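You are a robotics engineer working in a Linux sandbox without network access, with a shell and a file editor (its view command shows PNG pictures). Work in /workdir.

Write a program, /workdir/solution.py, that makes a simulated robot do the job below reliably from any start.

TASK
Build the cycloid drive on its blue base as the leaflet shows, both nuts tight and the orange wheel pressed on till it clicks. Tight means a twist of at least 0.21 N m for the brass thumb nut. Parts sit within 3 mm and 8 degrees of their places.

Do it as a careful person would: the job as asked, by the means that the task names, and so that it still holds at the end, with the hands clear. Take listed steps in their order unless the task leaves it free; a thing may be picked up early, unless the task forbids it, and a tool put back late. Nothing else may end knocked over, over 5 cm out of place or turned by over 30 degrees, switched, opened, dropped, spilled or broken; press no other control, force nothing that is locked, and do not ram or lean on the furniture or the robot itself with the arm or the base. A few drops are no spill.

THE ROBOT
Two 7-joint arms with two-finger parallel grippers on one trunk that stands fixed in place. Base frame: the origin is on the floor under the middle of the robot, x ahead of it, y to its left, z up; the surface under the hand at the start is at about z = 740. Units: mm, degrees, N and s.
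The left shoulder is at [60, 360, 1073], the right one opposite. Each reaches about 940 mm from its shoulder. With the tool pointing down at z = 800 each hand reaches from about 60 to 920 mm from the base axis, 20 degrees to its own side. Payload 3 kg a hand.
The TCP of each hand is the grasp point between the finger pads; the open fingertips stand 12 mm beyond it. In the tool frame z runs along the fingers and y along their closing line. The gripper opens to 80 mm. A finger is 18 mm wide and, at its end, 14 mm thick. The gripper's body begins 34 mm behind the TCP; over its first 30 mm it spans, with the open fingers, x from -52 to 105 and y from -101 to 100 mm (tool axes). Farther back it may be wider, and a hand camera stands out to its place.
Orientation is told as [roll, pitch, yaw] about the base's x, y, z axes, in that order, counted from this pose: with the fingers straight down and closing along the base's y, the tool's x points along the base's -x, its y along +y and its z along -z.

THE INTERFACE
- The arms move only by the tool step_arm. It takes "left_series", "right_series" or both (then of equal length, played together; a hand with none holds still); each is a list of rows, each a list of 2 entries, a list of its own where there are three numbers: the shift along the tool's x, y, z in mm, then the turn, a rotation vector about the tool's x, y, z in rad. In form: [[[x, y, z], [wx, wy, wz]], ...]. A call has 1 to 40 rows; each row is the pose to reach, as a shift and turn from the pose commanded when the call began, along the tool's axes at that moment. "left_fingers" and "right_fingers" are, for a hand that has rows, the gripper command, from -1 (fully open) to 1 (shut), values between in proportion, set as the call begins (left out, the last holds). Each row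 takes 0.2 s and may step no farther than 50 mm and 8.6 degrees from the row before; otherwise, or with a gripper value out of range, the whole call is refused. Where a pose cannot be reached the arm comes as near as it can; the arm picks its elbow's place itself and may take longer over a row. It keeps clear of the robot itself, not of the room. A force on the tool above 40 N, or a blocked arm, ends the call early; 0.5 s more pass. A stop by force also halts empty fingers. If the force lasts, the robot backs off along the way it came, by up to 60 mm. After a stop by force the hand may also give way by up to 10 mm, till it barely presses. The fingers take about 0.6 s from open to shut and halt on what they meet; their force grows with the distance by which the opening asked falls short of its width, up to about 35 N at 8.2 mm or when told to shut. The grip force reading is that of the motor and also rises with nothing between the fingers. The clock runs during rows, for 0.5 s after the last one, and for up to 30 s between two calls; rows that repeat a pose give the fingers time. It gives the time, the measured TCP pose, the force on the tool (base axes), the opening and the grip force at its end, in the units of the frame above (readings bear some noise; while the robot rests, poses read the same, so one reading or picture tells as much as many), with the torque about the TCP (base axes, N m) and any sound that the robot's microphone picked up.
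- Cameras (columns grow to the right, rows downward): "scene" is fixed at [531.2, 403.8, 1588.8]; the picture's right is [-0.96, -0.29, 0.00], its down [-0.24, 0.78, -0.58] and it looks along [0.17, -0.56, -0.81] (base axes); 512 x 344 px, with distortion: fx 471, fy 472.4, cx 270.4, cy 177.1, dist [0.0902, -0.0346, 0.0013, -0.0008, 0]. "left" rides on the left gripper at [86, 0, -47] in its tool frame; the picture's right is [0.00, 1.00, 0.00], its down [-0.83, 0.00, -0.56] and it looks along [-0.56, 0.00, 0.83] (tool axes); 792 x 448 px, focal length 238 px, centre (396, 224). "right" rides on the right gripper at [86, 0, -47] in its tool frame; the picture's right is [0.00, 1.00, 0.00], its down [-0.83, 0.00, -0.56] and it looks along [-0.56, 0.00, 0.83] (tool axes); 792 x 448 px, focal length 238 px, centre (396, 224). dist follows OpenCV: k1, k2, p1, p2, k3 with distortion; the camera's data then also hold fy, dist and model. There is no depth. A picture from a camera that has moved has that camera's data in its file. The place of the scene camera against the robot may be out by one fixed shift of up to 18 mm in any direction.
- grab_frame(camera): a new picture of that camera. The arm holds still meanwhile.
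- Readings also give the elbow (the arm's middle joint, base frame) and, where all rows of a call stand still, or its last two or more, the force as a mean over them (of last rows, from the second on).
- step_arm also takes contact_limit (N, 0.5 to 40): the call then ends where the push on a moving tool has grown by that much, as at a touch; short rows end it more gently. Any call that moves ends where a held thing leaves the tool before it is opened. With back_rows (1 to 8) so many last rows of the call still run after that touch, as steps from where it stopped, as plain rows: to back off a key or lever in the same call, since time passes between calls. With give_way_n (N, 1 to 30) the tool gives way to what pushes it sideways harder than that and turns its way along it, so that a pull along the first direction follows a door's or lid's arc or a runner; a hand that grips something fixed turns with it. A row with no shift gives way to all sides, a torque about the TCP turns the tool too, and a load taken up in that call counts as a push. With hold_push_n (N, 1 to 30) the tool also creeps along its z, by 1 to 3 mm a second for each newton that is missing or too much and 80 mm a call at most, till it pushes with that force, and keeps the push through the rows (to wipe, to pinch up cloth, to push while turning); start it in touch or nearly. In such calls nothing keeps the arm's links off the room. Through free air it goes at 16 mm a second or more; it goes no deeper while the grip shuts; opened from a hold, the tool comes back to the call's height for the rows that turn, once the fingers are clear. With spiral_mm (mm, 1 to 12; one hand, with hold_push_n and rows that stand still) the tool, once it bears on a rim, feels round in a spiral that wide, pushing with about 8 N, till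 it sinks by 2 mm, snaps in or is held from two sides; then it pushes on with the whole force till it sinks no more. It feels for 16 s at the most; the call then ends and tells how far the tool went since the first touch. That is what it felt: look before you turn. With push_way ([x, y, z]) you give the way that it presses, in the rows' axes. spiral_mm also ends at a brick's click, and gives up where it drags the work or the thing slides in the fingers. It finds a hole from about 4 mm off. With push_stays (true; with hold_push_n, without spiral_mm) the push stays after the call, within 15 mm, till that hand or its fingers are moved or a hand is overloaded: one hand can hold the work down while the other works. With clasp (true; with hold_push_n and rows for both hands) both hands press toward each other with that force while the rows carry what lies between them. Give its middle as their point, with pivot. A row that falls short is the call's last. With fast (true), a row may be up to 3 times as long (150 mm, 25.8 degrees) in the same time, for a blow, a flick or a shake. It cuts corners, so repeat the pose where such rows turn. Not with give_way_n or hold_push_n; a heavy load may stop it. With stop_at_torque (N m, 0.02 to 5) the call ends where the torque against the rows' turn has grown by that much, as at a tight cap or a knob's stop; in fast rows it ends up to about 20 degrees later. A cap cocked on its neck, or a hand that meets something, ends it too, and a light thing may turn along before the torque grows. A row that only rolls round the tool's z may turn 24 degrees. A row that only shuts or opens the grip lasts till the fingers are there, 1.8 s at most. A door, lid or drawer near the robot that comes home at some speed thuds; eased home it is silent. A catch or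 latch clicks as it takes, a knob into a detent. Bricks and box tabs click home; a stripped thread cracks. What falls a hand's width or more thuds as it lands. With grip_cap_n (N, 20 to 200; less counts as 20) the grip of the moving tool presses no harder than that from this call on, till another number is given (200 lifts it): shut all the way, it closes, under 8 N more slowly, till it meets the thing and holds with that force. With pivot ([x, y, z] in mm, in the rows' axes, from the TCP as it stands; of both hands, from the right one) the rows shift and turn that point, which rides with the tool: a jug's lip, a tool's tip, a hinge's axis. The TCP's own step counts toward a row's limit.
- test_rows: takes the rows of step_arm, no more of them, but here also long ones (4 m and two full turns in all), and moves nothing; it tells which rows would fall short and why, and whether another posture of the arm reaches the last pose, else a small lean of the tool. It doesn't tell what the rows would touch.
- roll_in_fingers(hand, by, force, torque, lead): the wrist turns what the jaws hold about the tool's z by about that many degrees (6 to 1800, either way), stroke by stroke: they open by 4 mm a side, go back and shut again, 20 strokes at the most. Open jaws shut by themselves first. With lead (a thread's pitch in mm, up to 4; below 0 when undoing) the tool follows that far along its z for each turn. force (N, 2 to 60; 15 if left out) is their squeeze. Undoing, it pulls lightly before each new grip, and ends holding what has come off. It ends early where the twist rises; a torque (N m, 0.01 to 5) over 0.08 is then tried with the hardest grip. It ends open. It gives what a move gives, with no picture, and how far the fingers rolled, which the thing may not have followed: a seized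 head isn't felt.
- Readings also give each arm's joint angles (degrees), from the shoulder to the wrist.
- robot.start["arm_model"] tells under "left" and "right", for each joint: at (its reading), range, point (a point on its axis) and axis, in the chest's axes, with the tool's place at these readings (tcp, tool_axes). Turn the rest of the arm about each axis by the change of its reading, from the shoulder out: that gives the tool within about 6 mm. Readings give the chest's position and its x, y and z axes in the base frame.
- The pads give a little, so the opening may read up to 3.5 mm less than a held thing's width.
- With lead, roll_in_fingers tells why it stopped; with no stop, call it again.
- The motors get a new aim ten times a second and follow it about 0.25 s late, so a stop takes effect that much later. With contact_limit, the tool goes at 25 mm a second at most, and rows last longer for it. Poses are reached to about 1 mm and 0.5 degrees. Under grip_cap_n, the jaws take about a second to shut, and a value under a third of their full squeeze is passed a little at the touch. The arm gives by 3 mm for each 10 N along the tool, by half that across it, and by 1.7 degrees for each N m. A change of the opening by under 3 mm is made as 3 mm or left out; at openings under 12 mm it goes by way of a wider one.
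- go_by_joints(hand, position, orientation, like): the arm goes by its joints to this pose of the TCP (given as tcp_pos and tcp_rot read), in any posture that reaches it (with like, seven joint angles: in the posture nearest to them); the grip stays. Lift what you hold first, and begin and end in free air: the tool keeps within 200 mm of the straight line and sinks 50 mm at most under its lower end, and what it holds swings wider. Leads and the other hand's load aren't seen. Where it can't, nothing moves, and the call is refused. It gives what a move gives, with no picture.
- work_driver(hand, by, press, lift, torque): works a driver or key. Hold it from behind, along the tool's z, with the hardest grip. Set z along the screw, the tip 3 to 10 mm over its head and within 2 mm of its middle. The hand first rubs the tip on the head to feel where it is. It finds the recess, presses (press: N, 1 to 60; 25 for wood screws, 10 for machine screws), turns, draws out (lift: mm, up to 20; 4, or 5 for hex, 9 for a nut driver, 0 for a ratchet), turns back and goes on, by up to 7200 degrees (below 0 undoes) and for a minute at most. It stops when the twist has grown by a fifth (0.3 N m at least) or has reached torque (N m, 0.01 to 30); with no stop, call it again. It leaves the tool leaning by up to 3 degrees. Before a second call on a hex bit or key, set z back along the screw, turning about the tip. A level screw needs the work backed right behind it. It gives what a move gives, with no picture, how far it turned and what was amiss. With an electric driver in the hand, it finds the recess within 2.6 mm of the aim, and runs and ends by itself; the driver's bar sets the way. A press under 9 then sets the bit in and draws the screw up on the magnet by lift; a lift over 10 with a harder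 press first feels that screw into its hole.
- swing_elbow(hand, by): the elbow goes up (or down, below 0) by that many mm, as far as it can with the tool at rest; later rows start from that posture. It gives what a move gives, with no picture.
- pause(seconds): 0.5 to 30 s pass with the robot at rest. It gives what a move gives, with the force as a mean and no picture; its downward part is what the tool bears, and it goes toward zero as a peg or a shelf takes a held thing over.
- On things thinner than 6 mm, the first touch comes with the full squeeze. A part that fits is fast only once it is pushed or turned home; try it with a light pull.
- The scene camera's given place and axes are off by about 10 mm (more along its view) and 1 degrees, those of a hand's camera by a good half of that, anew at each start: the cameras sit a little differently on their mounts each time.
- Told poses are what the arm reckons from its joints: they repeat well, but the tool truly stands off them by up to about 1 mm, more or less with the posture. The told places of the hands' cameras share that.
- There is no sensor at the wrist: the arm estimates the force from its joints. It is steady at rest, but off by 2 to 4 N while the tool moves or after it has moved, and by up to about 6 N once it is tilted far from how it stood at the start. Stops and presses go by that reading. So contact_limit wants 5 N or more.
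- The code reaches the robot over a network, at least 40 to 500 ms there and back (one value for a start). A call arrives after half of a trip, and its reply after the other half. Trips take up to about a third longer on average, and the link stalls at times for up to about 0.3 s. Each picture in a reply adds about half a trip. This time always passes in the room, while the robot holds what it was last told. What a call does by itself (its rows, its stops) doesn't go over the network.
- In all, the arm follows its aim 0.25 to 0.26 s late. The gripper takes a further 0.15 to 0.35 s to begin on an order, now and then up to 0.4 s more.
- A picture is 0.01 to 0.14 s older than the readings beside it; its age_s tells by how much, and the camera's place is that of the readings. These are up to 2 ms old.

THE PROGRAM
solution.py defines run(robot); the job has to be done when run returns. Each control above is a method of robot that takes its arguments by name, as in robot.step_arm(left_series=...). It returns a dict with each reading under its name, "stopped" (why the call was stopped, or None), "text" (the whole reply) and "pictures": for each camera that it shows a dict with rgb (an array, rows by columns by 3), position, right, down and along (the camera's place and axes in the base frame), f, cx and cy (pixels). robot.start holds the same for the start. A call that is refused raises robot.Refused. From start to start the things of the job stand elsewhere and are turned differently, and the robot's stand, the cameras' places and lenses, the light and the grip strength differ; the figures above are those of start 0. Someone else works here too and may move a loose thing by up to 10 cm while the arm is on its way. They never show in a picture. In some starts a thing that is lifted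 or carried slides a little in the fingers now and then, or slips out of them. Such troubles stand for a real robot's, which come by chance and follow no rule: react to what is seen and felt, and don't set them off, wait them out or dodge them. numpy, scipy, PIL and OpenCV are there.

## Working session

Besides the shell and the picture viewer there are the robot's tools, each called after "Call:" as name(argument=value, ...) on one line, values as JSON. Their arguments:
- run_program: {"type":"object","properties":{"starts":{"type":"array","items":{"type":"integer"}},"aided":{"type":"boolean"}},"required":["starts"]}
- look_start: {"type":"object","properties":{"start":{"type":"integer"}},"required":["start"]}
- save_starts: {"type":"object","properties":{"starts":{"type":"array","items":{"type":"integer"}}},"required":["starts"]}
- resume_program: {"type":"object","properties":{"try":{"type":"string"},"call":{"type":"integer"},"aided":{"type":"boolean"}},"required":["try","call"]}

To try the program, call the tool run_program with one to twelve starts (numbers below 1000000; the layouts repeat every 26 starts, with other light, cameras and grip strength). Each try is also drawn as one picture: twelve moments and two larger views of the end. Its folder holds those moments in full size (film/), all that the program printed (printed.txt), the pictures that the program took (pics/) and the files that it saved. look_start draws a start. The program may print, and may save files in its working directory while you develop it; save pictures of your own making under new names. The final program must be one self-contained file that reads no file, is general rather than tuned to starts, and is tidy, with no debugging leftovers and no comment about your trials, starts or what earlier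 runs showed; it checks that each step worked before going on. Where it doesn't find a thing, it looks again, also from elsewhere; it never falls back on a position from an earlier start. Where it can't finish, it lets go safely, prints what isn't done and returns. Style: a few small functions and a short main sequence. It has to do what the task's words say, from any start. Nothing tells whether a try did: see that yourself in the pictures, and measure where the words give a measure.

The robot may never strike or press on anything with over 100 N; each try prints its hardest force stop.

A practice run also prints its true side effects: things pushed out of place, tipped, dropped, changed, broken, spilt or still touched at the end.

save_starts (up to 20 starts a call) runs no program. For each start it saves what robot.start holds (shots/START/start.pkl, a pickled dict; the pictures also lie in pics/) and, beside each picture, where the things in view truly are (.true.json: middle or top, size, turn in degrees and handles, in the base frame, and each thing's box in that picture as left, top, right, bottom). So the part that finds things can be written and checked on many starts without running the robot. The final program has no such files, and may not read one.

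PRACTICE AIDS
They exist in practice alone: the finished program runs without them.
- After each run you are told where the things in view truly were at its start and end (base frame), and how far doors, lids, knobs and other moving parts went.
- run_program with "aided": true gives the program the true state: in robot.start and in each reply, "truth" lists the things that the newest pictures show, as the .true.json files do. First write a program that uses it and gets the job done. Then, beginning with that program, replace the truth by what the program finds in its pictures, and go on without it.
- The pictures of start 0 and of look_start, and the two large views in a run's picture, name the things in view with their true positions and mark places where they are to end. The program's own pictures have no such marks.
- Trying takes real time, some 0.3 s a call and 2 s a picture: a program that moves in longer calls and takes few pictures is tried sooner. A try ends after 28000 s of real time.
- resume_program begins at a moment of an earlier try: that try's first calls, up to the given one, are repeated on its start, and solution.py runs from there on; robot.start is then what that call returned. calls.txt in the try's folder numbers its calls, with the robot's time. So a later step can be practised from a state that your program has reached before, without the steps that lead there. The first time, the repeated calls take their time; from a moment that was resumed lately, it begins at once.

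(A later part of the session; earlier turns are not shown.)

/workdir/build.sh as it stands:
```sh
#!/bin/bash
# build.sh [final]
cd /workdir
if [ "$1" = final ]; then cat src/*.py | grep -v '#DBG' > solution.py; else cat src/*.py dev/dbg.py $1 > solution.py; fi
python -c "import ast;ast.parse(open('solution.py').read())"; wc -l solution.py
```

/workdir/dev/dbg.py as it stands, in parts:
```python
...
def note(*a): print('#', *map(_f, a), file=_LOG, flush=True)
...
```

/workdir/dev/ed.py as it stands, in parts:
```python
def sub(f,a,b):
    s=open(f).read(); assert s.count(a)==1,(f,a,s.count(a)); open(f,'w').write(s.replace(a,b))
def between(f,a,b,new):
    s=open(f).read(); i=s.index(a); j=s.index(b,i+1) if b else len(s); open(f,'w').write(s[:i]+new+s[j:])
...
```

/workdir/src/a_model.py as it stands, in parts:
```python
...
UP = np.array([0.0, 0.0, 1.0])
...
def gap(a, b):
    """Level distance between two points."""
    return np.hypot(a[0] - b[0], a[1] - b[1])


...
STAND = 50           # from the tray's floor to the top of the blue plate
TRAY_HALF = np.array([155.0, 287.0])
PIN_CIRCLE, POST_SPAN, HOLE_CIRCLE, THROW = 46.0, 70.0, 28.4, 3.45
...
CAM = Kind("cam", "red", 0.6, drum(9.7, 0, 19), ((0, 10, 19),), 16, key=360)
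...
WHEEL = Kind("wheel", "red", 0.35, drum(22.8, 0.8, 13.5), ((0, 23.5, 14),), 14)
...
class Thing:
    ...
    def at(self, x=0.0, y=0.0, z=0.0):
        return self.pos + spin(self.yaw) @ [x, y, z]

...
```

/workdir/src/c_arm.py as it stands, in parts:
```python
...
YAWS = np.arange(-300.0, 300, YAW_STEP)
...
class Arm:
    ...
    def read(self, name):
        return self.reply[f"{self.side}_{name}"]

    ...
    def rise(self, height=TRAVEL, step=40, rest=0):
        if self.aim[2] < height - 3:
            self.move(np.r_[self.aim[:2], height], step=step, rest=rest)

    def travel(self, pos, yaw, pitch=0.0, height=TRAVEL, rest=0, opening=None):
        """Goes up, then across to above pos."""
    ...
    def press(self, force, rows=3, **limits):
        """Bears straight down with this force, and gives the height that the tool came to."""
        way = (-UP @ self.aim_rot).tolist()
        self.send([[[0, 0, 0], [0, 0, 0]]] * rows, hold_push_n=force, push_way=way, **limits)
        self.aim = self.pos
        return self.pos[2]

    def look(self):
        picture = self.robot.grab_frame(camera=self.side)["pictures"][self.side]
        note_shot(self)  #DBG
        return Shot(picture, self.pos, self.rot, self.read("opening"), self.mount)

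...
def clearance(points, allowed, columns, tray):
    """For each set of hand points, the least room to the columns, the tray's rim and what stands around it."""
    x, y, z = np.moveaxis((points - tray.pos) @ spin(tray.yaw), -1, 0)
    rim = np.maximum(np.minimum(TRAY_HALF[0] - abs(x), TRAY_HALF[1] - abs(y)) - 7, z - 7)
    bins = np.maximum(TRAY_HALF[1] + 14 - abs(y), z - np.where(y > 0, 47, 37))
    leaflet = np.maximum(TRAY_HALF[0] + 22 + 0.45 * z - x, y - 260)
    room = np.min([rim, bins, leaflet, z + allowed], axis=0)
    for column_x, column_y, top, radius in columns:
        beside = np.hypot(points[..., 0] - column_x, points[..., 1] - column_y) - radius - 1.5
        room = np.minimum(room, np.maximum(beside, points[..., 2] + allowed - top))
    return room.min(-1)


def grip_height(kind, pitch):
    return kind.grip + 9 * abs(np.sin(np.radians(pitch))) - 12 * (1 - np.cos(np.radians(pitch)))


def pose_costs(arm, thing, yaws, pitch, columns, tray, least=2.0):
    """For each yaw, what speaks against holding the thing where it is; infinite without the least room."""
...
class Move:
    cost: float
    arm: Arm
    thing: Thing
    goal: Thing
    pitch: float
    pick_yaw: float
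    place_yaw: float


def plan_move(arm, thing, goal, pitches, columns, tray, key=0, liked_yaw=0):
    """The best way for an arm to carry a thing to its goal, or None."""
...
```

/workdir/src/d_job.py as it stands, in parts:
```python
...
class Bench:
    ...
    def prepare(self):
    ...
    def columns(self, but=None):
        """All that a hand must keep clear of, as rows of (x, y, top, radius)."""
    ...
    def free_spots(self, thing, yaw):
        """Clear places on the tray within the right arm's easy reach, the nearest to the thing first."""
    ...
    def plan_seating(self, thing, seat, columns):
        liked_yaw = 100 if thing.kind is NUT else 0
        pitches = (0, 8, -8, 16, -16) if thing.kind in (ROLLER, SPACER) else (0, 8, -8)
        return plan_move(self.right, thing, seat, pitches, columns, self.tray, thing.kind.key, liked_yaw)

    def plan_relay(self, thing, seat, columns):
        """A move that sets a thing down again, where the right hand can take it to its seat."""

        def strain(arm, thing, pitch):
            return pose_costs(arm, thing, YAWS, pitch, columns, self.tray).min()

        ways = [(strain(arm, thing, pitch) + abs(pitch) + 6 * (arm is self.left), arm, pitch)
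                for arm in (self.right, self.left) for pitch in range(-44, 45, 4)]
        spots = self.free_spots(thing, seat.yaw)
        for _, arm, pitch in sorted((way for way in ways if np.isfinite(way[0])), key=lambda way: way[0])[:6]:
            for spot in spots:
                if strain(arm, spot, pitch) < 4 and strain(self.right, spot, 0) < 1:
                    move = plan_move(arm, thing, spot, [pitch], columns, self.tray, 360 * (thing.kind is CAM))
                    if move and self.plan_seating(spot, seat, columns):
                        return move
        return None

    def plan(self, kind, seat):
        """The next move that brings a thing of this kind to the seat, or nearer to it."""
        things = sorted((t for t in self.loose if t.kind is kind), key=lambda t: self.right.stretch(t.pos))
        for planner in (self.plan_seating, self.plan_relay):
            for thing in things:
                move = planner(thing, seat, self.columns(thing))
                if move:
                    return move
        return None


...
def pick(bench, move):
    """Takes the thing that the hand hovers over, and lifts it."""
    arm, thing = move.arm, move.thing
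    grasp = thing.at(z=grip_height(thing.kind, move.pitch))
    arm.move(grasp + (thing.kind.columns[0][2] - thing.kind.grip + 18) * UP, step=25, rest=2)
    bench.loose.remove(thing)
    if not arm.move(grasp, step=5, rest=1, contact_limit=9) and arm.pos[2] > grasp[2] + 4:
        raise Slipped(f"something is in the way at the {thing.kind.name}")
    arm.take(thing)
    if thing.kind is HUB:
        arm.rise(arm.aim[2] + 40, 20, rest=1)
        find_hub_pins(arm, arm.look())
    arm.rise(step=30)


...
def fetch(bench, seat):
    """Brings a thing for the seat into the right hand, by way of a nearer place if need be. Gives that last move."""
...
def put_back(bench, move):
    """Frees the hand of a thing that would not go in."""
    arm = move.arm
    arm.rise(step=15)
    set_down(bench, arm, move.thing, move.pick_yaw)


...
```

View /workdir/pics/a.png

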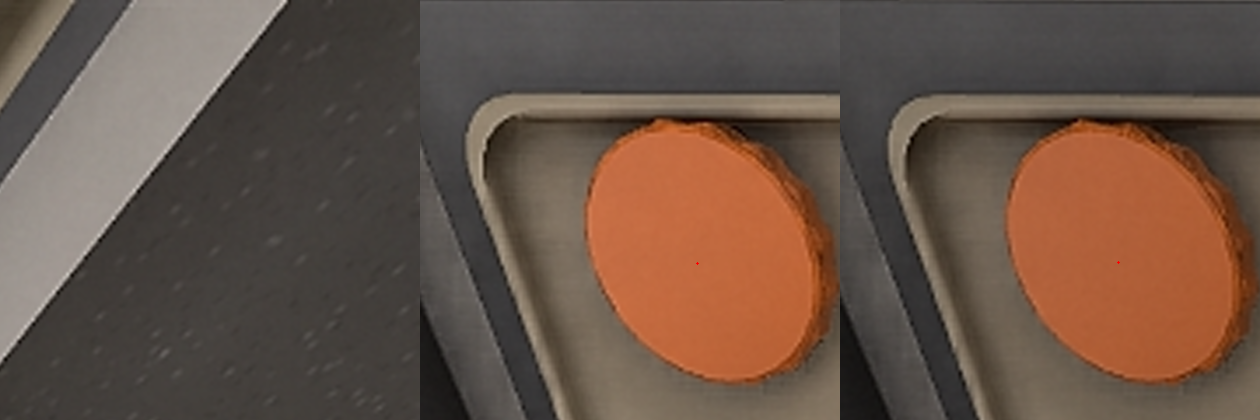

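```bash
cd /workdir; cat > dev/e1.py <<'E'
exec(open('dev/ed.py').read())
sub(C,"""    place_yaw: float

""","""    place_yaw: float
    lift: float = 0       # how much higher than usual the fingers take hold

""")
between(D,"    def plan_relay(self, thing, seat, columns):","    def plan(self, kind, seat):",'''    def plan_relay(self, thing, seat, columns, lift=0):
        """A move that sets a thing down again, where the right hand can take it to its seat."""

        def strain(arm, thing, pitch):
            return pose_costs(arm, thing, YAWS, pitch, columns, self.tray).min()

        raised = replace(thing, pos=thing.pos + lift * UP)
        ways = [(strain(arm, raised, pitch) + abs(pitch) + 6 * (arm is self.left), arm, pitch)
                for arm in (self.right, self.left) for pitch in range(-44, 45, 4)]
        spots = self.free_spots(thing, seat.yaw)
        for _, arm, pitch in sorted((way for way in ways if np.isfinite(way[0])), key=lambda way: way[0])[:6]:
            for spot in spots:
                if strain(arm, spot, pitch) < 4 and strain(self.right, spot, 0) < 1:
                    move = plan_move(arm, raised, spot, [pitch], columns, self.tray, 360 * (thing.kind is CAM))
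                    if move and self.plan_seating(spot, seat, columns):
                        return replace(move, thing=thing, lift=lift)
        return None

    def plan_over_rim(self, thing, seat, columns):
        """The same for a thing in a corner, with the fingertips above the tray's rim."""
        return self.plan_relay(thing, seat, columns, max(RIM + 14.5 - thing.kind.grip, 0))

''')
sub(D,"for planner in (self.plan_seating, self.plan_relay):","for planner in (self.plan_seating, self.plan_relay, self.plan_over_rim):")
sub(D,"grasp = thing.at(z=grip_height(thing.kind, move.pitch))","grasp = thing.at(z=grip_height(thing.kind, move.pitch) + move.lift)")
sub(A,"TRAY_HALF = ","RIM = 7              # the height of the tray's rim over its floor\nTRAY_HALF = ")
sub(C,"- 7, z - 7)","- 7, z - RIM)")
E
python dev/e1.py; cat dev/ed.py; cat dev/x2.py; grep -n "plan_over_rim" -A3 src/d_job.py | head -20
```

```text
def sub(f,a,b):
    s=open(f).read(); assert s.count(a)==1,(f,a,s.count(a)); open(f,'w').write(s.replace(a,b))
def between(f,a,b,new):
    s=open(f).read(); i=s.index(a); j=s.index(b,i+1) if b else len(s); open(f,'w').write(s[:i]+new+s[j:])
A,B,C,D=('/workdir/src/'+n for n in ('a_model.py','b_vision.py','c_arm.py','d_job.py'))

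def build(bench):
    bench.prepare(); arm = bench.right
    INV = {'ring roller': ROLLER, 'bridge spacer': SPACER, 'eccentric cam': CAM, 'cam bearing': CAM_BEARING, 'lobed disc': DISC, 'output hub': HUB, 'bearing bridge': BRIDGE, 'top bearing': TOP_BEARING, 'brass thumb nut': NUT, 'output wheel': WHEEL}
    def near(kind, p): return [(x['centre'], x['tilt'], x['yaw']) for x in _N[1] if INV.get(x['name']) is kind and gap(x['centre'], p) < 110]
    for kind in (WHEEL, TOP_BEARING):
        t = [t for t in bench.loose if t.kind is kind][0]; spot = [s for s in bench.free_spots(t, 0) if gap(s.pos, t.pos) > 20][0]
        arm.travel(t.pos, 0, opening=0); top = t.at(z=kind.columns[0][2] + 12)
        arm.move(top + 10 * UP, rest=2); arm.move(top - 2 * UP, step=3, contact_limit=6)
        arm.move(arm.aim + spot.pos - t.pos, step=4, hold_push_n=6); arm.rise(rest=2); arm.fingers(80); shot = arm.look()
        note('DRAG', t, spot.pos, near(kind, t.pos), [x.pos for x in detect(shot, kind, bench.tray.pos, TRAY_HALF, kind.sure)])
    bench.survey(PARTS)
    for k, kind in enumerate((CAM, SPACER, ROLLER, NUT, SPACER, ROLLER, CAM_BEARING, TOP_BEARING, WHEEL, DISC, HUB)):
        things = [t for t in bench.loose if t.kind is kind]
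        for t in sorted(things, key=lambda t: arm.stretch(t.pos)):
            move = bench.plan_relay(t, Thing(TOP_BEARING, bench.base.at(0, 0, 60)), bench.columns(t))
            if move and (look_closely(bench, move) or t in bench.loose and look_closely(bench, move)):
                a = move.arm
                try: pick(bench, move)
                except Slipped: a.fingers(60); a.rise(); break
                a.held = None; p = a.aim.copy(); way = heading(bearing(bench.base.pos - p))
                a.move(p + (way * 70 if (k + int(bench.base.pos[1] / 25)) % 2 else 3 * UP), step=25, opening=kind.width + 6)
                a.travel(p, a.yaw, rest=2, opening=80); a.look(); note('DROP', kind.name, t.pos, move.pitch, (k + int(bench.base.pos[1] / 25)) % 2, near(kind, p))
                break
    arm = bench.arm(bench.right)
    for x, y, yaw in SURVEY:
        arm.travel(bench.tray.at(x, y), yaw, rest=2, opening=80); arm.look()
152:    def plan_over_rim(self, thing, seat, columns):
153-        """The same for a thing in a corner, with the fingertips above the tray's rim."""
154-        return self.plan_relay(thing, seat, columns, max(RIM + 14.5 - thing.kind.grip, 0))
155-
--
159:        for planner in (self.plan_seating, self.plan_relay, self.plan_over_rim):
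160-            for thing in things:
161-                move = planner(thing, seat, self.columns(thing))
162-                if move:
```

```bash
cd /workdir; cat > dev/x3.py <<'E'

def build(bench):
    bench.prepare(); arm = bench.right
    note('LOOSE', *[t for t in bench.loose if t.kind is WHEEL])
    for x, y in ((-153, -80), (-120, -70), (-10, -285)):
        p = bench.tray.at(x, y)
        if min(gap(c, p) - c[3] for c in bench.columns()) < 20: continue
        arm.travel(p, 0, opening=0); arm.move(p + 30 * UP, rest=2); arm.move(p + 8 * UP, step=2, contact_limit=6)
        z = arm.press(5, rows=4); note('TOUCH', x, y, z - 12 - p[2], arm.read('ft_force')); arm.rise()
    move = fetch(bench, Thing(WHEEL, np.array([0, 0, 42.]))); arm.look()
    put_back(bench, move)
E
./build.sh dev/x3.py
```

```text
1111 solution.py
```

Call:
run_program(starts=[11,12,14], aided=true)

```text
start 11: the program ran to its end; ended at 78 s after 43 calls; force stops 0; side effects: none; picture: runs/021_start11/film.png
truly, at the start (base frame, mm): ring roller middle [845.0, 65.0, 755.0], turned -90.0 degrees; ring roller middle [845.0, 13.0, 755.0], turned -90.0 degrees; ring roller middle [845.0, -39.0, 755.0], turned -90.0 degrees; ring roller middle [793.0, 65.0, 755.0], turned -90.0 degrees; ring roller middle [793.0, 13.0, 755.0], turned -90.0 degrees; ring roller middle [793.0, -39.0, 755.0], turned -90.0 degrees; bridge spacer middle [735.0, 65.0, 759.0], turned -90.0 degrees; bridge spacer middle [735.0, 13.0, 759.0], turned -90.0 degrees; eccentric cam middle [735.0, -39.0, 755.0], turned -90.0 degrees; cam bearing middle [635.0, 60.0, 754.0], turned 180.0 degrees; lobed disc middle [818.0, -376.0, 755.0], turned -75.0 degrees; output hub middle [717.0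, -375.0, 771.0], turned -90.0 degrees; bearing bridge middle [640.0, -175.0, 760.0], turned -90.0 degrees; top bearing middle [643.0, -331.0, 751.0], turned 64.0 degrees; brass thumb nut middle [630.0, 0.0, 753.0], turned 180.0 degrees; brass thumb nut middle [670.0, -50.0, 753.0], turned 180.0 degrees
truly, at the end (base frame, mm): ring roller middle [845.0, 65.0, 755.0], turned -90.0 degrees; ring roller middle [845.0, 13.0, 755.0], turned -90.0 degrees; ring roller middle [845.0, -39.0, 755.0], turned -90.0 degrees; ring roller middle [793.0, 65.0, 755.0], turned -90.0 degrees; ring roller middle [793.0, 13.0, 755.0], turned -90.0 degrees; ring roller middle [793.0, -39.0, 755.0], turned -90.0 degrees; bridge spacer middle [735.0, 65.0, 759.0], turned -90.0 degrees; bridge spacer middle [735.0, 13.0, 759.0], turned -90.0 degrees; eccentric cam middle [735.0, -39.0, 755.0], turned -90.0 degrees; cam bearing middle [635.0, 60.0, 754.0], turned 180.0 degrees; lobed disc middle [818.0, -376.0, 755.0], turned -75.0 degrees; output hub middle [717.0, -375.0, 771.0], turned -90.0 degrees; bearing bridge middle [640.0, -175.0, 760.0], turned -90.0 degrees; top bearing middle [643.0, -331.0, 751.0], turned 64.0 degrees; brass thumb nut middle [630.0, 0.0, 753.0], turned 180.0 degrees; brass thumb nut middle [670.0, -50.0, 753.0], turned 180.0 degrees
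The drive is built.

start 12: the program ran to its end; ended at 72 s after 39 calls; force stops 0; side effects: none; picture: runs/021_start12/film.png
truly, at the start (base frame, mm): ring roller middle [845.0, 65.0, 755.0], turned -90.0 degrees; ring roller middle [845.0, 13.0, 755.0], turned -90.0 degrees; ring roller middle [845.0, -39.0, 755.0], turned -90.0 degrees; ring roller middle [793.0, 65.0, 755.0], turned -90.0 degrees; ring roller middle [793.0, 13.0, 755.0], turned -90.0 degrees; ring roller middle [793.0, -39.0, 755.0], turned -90.0 degrees; bridge spacer middle [735.0, 65.0, 759.0], turned -90.0 degrees; bridge spacer middle [735.0, 13.0, 759.0], turned -90.0 degrees; eccentric cam middle [735.0, -39.0, 755.0], turned -90.0 degrees; cam bearing middle [635.0, 60.0, 754.0], turned 180.0 degrees; lobed disc middle [843.0, -361.0, 755.0], turned -122.0 degrees; output hub middle [709.0, -331.0, 771.0], turned -96.0 degrees; bearing bridge middle [640.0, -175.0, 760.0], turned -90.0 degrees; top bearing middle [699.0, -213.0, 751.0], turned -33.0 degrees; brass thumb nut middle [630.0, 0.0, 753.0], turned 180.0 degrees; brass thumb nut middle [670.0, -50.0, 753.0], turned 180.0 degrees
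truly, at the end (base frame, mm): ring roller middle [845.0, 65.0, 755.0], turned -90.0 degrees; ring roller middle [845.0, 13.0, 755.0], turned -90.0 degrees; ring roller middle [845.0, -39.0, 755.0], turned -90.0 degrees; ring roller middle [793.0, 65.0, 755.0], turned -90.0 degrees; ring roller middle [793.0, 13.0, 755.0], turned -90.0 degrees; ring roller middle [793.0, -39.0, 755.0], turned -90.0 degrees; bridge spacer middle [735.0, 65.0, 759.0], turned -90.0 degrees; bridge spacer middle [735.0, 13.0, 759.0], turned -90.0 degrees; eccentric cam middle [735.0, -39.0, 755.0], turned -90.0 degrees; cam bearing middle [635.0, 60.0, 754.0], turned 180.0 degrees; lobed disc middle [843.0, -361.0, 755.0], turned -122.0 degrees; output hub middle [709.0, -331.0, 771.0], turned -96.0 degrees; bearing bridge middle [640.0, -175.0, 760.0], turned -90.0 degrees; top bearing middle [699.0, -213.0, 751.0], turned -33.0 degrees; brass thumb nut middle [630.0, 0.0, 753.0], turned 180.0 degrees; brass thumb nut middle [670.0, -50.0, 753.0], turned 180.0 degrees
The drive is built.

start 14: the program ran to its end; ended at 77 s after 46 calls; force stops 0; side effects: none; picture: runs/021_start14/film.png
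truly, at the start (base frame, mm): ring roller middle [845.0, 65.0, 755.0], turned -90.0 degrees; ring roller middle [845.0, 13.0, 755.0], turned -90.0 degrees; ring roller middle [845.0, -39.0, 755.0], turned -90.0 degrees; ring roller middle [793.0, 65.0, 755.0], turned -90.0 degrees; ring roller middle [793.0, 13.0, 755.0], turned -90.0 degrees; ring roller middle [793.0, -39.0, 755.0], turned -90.0 degrees; bridge spacer middle [735.0, 65.0, 759.0], turned -90.0 degrees; bridge spacer middle [735.0, 13.0, 759.0], turned -90.0 degrees; eccentric cam middle [735.0, -39.0, 755.0], turned -90.0 degrees; cam bearing middle [635.0, 60.0, 754.0], turned 180.0 degrees; lobed disc middle [818.0, -376.0, 755.0], turned -75.0 degrees; output hub middle [717.0, -417.0, 771.0], turned -9.0 degrees; bearing bridge middle [640.0, -175.0, 760.0], turned -90.0 degrees; top bearing middle [600.0, -307.0, 751.0], turned 140.0 degrees; brass thumb nut middle [630.0, 0.0, 753.0], turned 180.0 degrees; brass thumb nut middle [670.0, -50.0, 753.0], turned 180.0 degrees
truly, at the end (base frame, mm): ring roller middle [845.0, 65.0, 755.0], turned -90.0 degrees; ring roller middle [845.0, 13.0, 755.0], turned -90.0 degrees; ring roller middle [845.0, -39.0, 755.0], turned -90.0 degrees; ring roller middle [793.0, 65.0, 755.0], turned -90.0 degrees; ring roller middle [793.0, 13.0, 755.0], turned -90.0 degrees; ring roller middle [793.0, -39.0, 755.0], turned -90.0 degrees; bridge spacer middle [735.0, 65.0, 759.0], turned -90.0 degrees; bridge spacer middle [735.0, 13.0, 759.0], turned -90.0 degrees; eccentric cam middle [735.0, -39.0, 755.0], turned -90.0 degrees; cam bearing middle [635.0, 60.0, 754.0], turned -180.0 degrees; lobed disc middle [818.0, -376.0, 755.0], turned -75.0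 degrees; output hub middle [717.0, -417.0, 771.0], turned -9.0 degrees; bearing bridge middle [640.0, -175.0, 760.0], turned -90.0 degrees; top bearing middle [600.0, -307.0, 751.0], turned 140.0 degrees; brass thumb nut middle [630.0, 0.0, 753.0], turned -180.0 degrees; brass thumb nut middle [670.0, -50.0, 753.0], turned -180.0 degrees
The drive is built.
```

```bash
cd /workdir; grep -h -E "TOUCH|LOOSE|# plan|# close|TRUE" runs/021_*/log.txt | cut -c1-220; tail -16 runs/021_start11/log.txt | cut -c1-200
```

```text
# LOOSE <wheel [ 608.04 -412.98  745.6 ] 0.0 s0.90>
# TOUCH -153 -80 7.20 [-3.7, -0.2, 3.9]
# TOUCH -10 -285 7.30 [-2.1, 1.2, 5.5]
# plan right <wheel [ 608.04 -412.98  745.6 ] 0.0 s0.90> [ 627.32 -400.01  745.6 ] -8 24.00 0.00 16.54
# close <wheel [ 600.79 -410.44  745.6 ] 0.0 s0.02> [-7.25  2.54  0.  ]
# plan right <wheel [ 665.75 -419.19  745.6 ] 0.0 s0.82> [ 789.95 -174.93  837.59] 0 68.00 0.00 2.24
# close <wheel [ 666.35 -419.95  745.6 ] 0.0 s0.96> [ 0.6  -0.76 -0.  ]
37 shot 9 build ('TRUE', 'wheel', [], np.float64(0.0))
# LOOSE <wheel [ 611.99 -407.77  745.91] 0.0 s0.83>
# TOUCH -153 -80 7.39 [-1.3, -2.3, 5.5]
# TOUCH -10 -285 7.49 [-0.4, -1.1, 6.7]
# plan right <wheel [ 611.99 -407.77  745.91] 0.0 s0.83> [ 790.22 -175.18  837.9 ] 0 0.00 0.00 2.56
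# close <wheel [ 611.12 -408.23  745.91] 0.0 s0.86> [-0.86 -0.46 -0.  ]
33 shot 8 build ('TRUE', 'wheel', [], np.float64(-0.0))
# LOOSE <wheel [ 613.08 -420.86  745.73] 0.0 s0.88>
# TOUCH -153 -80 7.27 [-1.2, -2.0, 4.6]
# plan right <wheel [ 613.08 -420.86  745.73] 0.0 s0.88> [ 626.79 -400.05  745.73] -4 36.00 0.00 17.82
# close <wheel [ 611.99 -422.62  745.73] 0.0 s0.93> [-1.09 -1.76 -0.  ]
# plan right <wheel [ 626.79 -400.05  745.73] -35.7 s0.00> [ 789.89 -174.85  837.72] 0 0.00 0.00 0.00
# close <wheel [ 627.73 -397.08  745.73] -35.7 s0.96> [ 0.95  2.97 -0.  ]
40 shot 9 build ('TRUE', 'wheel', [], np.float64(-35.7))
29 56.6 r rise 3  [607.8, -412.7, 902.0] [0.1, 8.1, 24.1] F [-0.2, -0.9, -2.4] Tz 0.07 o 57.0 0.1 
30 58.1 r travel 3 {'fast': 1, 'fingers': -0.43} [666.3, -419.3, 902.4] [0.2, 0.1, 68.2] F [-0.5, 1.2, 0.5] Tz 0.11 o 57.0 0.1 
31 59.7 r look_closely 4  [665.6, -419.0, 821.4] [0.1, 0.1, 67.8] F [-1.2, 1.3, 0.1] Tz 0.02 o 57.0 0.1 
32 shot 8 look_closely 
# close <wheel [ 666.35 -419.95  745.6 ] 0.0 s0.96> [ 0.6  -0.76 -0.  ]
33 62.6 r pick 4  [666.2, -419.8, 777.5] [0.2, 0.1, 67.8] F [-0.8, -0.1, -0.9] Tz 0.13 o 57.0 0.1 
34 64.5 r pick 5 {'contact': 9} [666.8, -420.0, 759.8] [-0.1, -0.2, 68.2] F [-0.6, 0.4, 0.8] Tz 0.14 o 57.0 0.1 
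35 66.4 r take 1 {'fingers': 1.0} [666.7, -419.9, 759.6] [-0.1, -0.2, 68.2] F [-1.2, 0.7, 0.3] Tz 0.13 o 46.2 29.2 
36 68.3 r rise 5  [666.0, -420.7, 901.6] [0.0, -0.2, 68.2] F [-0.9, 1.0, 0.0] Tz 0.09 o 45.8 27.9 
37 shot 9 build ('TRUE', 'wheel', [], np.float64(0.0))
38 69.9 r travel 1  [666.3, -420.3, 901.9] [-0.1, -0.2, 68.2] F [-0.8, 0.8, -1.2] Tz 0.07 o 45.8 28.1 
39 71.5 r set_down 4  [666.6, -419.3, 773.6] [-0.2, -0.2, 68.3] F [-0.9, 1.6, -1.0] Tz 0.06 o 45.8 27.9 
40 73.2 r set_down 4 {'contact': 6} [666.3, -419.4, 765.9] [-0.1, -0.2, 68.2] F [-0.5, -0.4, 0.3] Tz 0.09 o 45.8 27.8 ["stopped in row 4 (right hand): the force on the tool changed by as much as was a
41 74.6 r release 1 {'fingers': -0.38} [666.3, -419.4, 765.8] [-0.1, -0.2, 68.2] F [-0.7, -0.4, 0.4] Tz 0.08 o 54.9 0.1 
42 76.3 r rise 4  [665.9, -420.7, 902.0] [-0.1, -0.2, 68.2] F [-1.1, -3.0, -2.3] Tz -0.07 o 54.9 0.1 
43 77.9 r travel 4 {'fast': 1} [500.0, -431.2, 991.1] [0.2, -0.3, -0.3] F [-2.5, -0.7, -1.5] Tz 0.07 o 54.9 0.1 
```

```bash
cd /workdir; ./build.sh
```

```text
1100 solution.py
```

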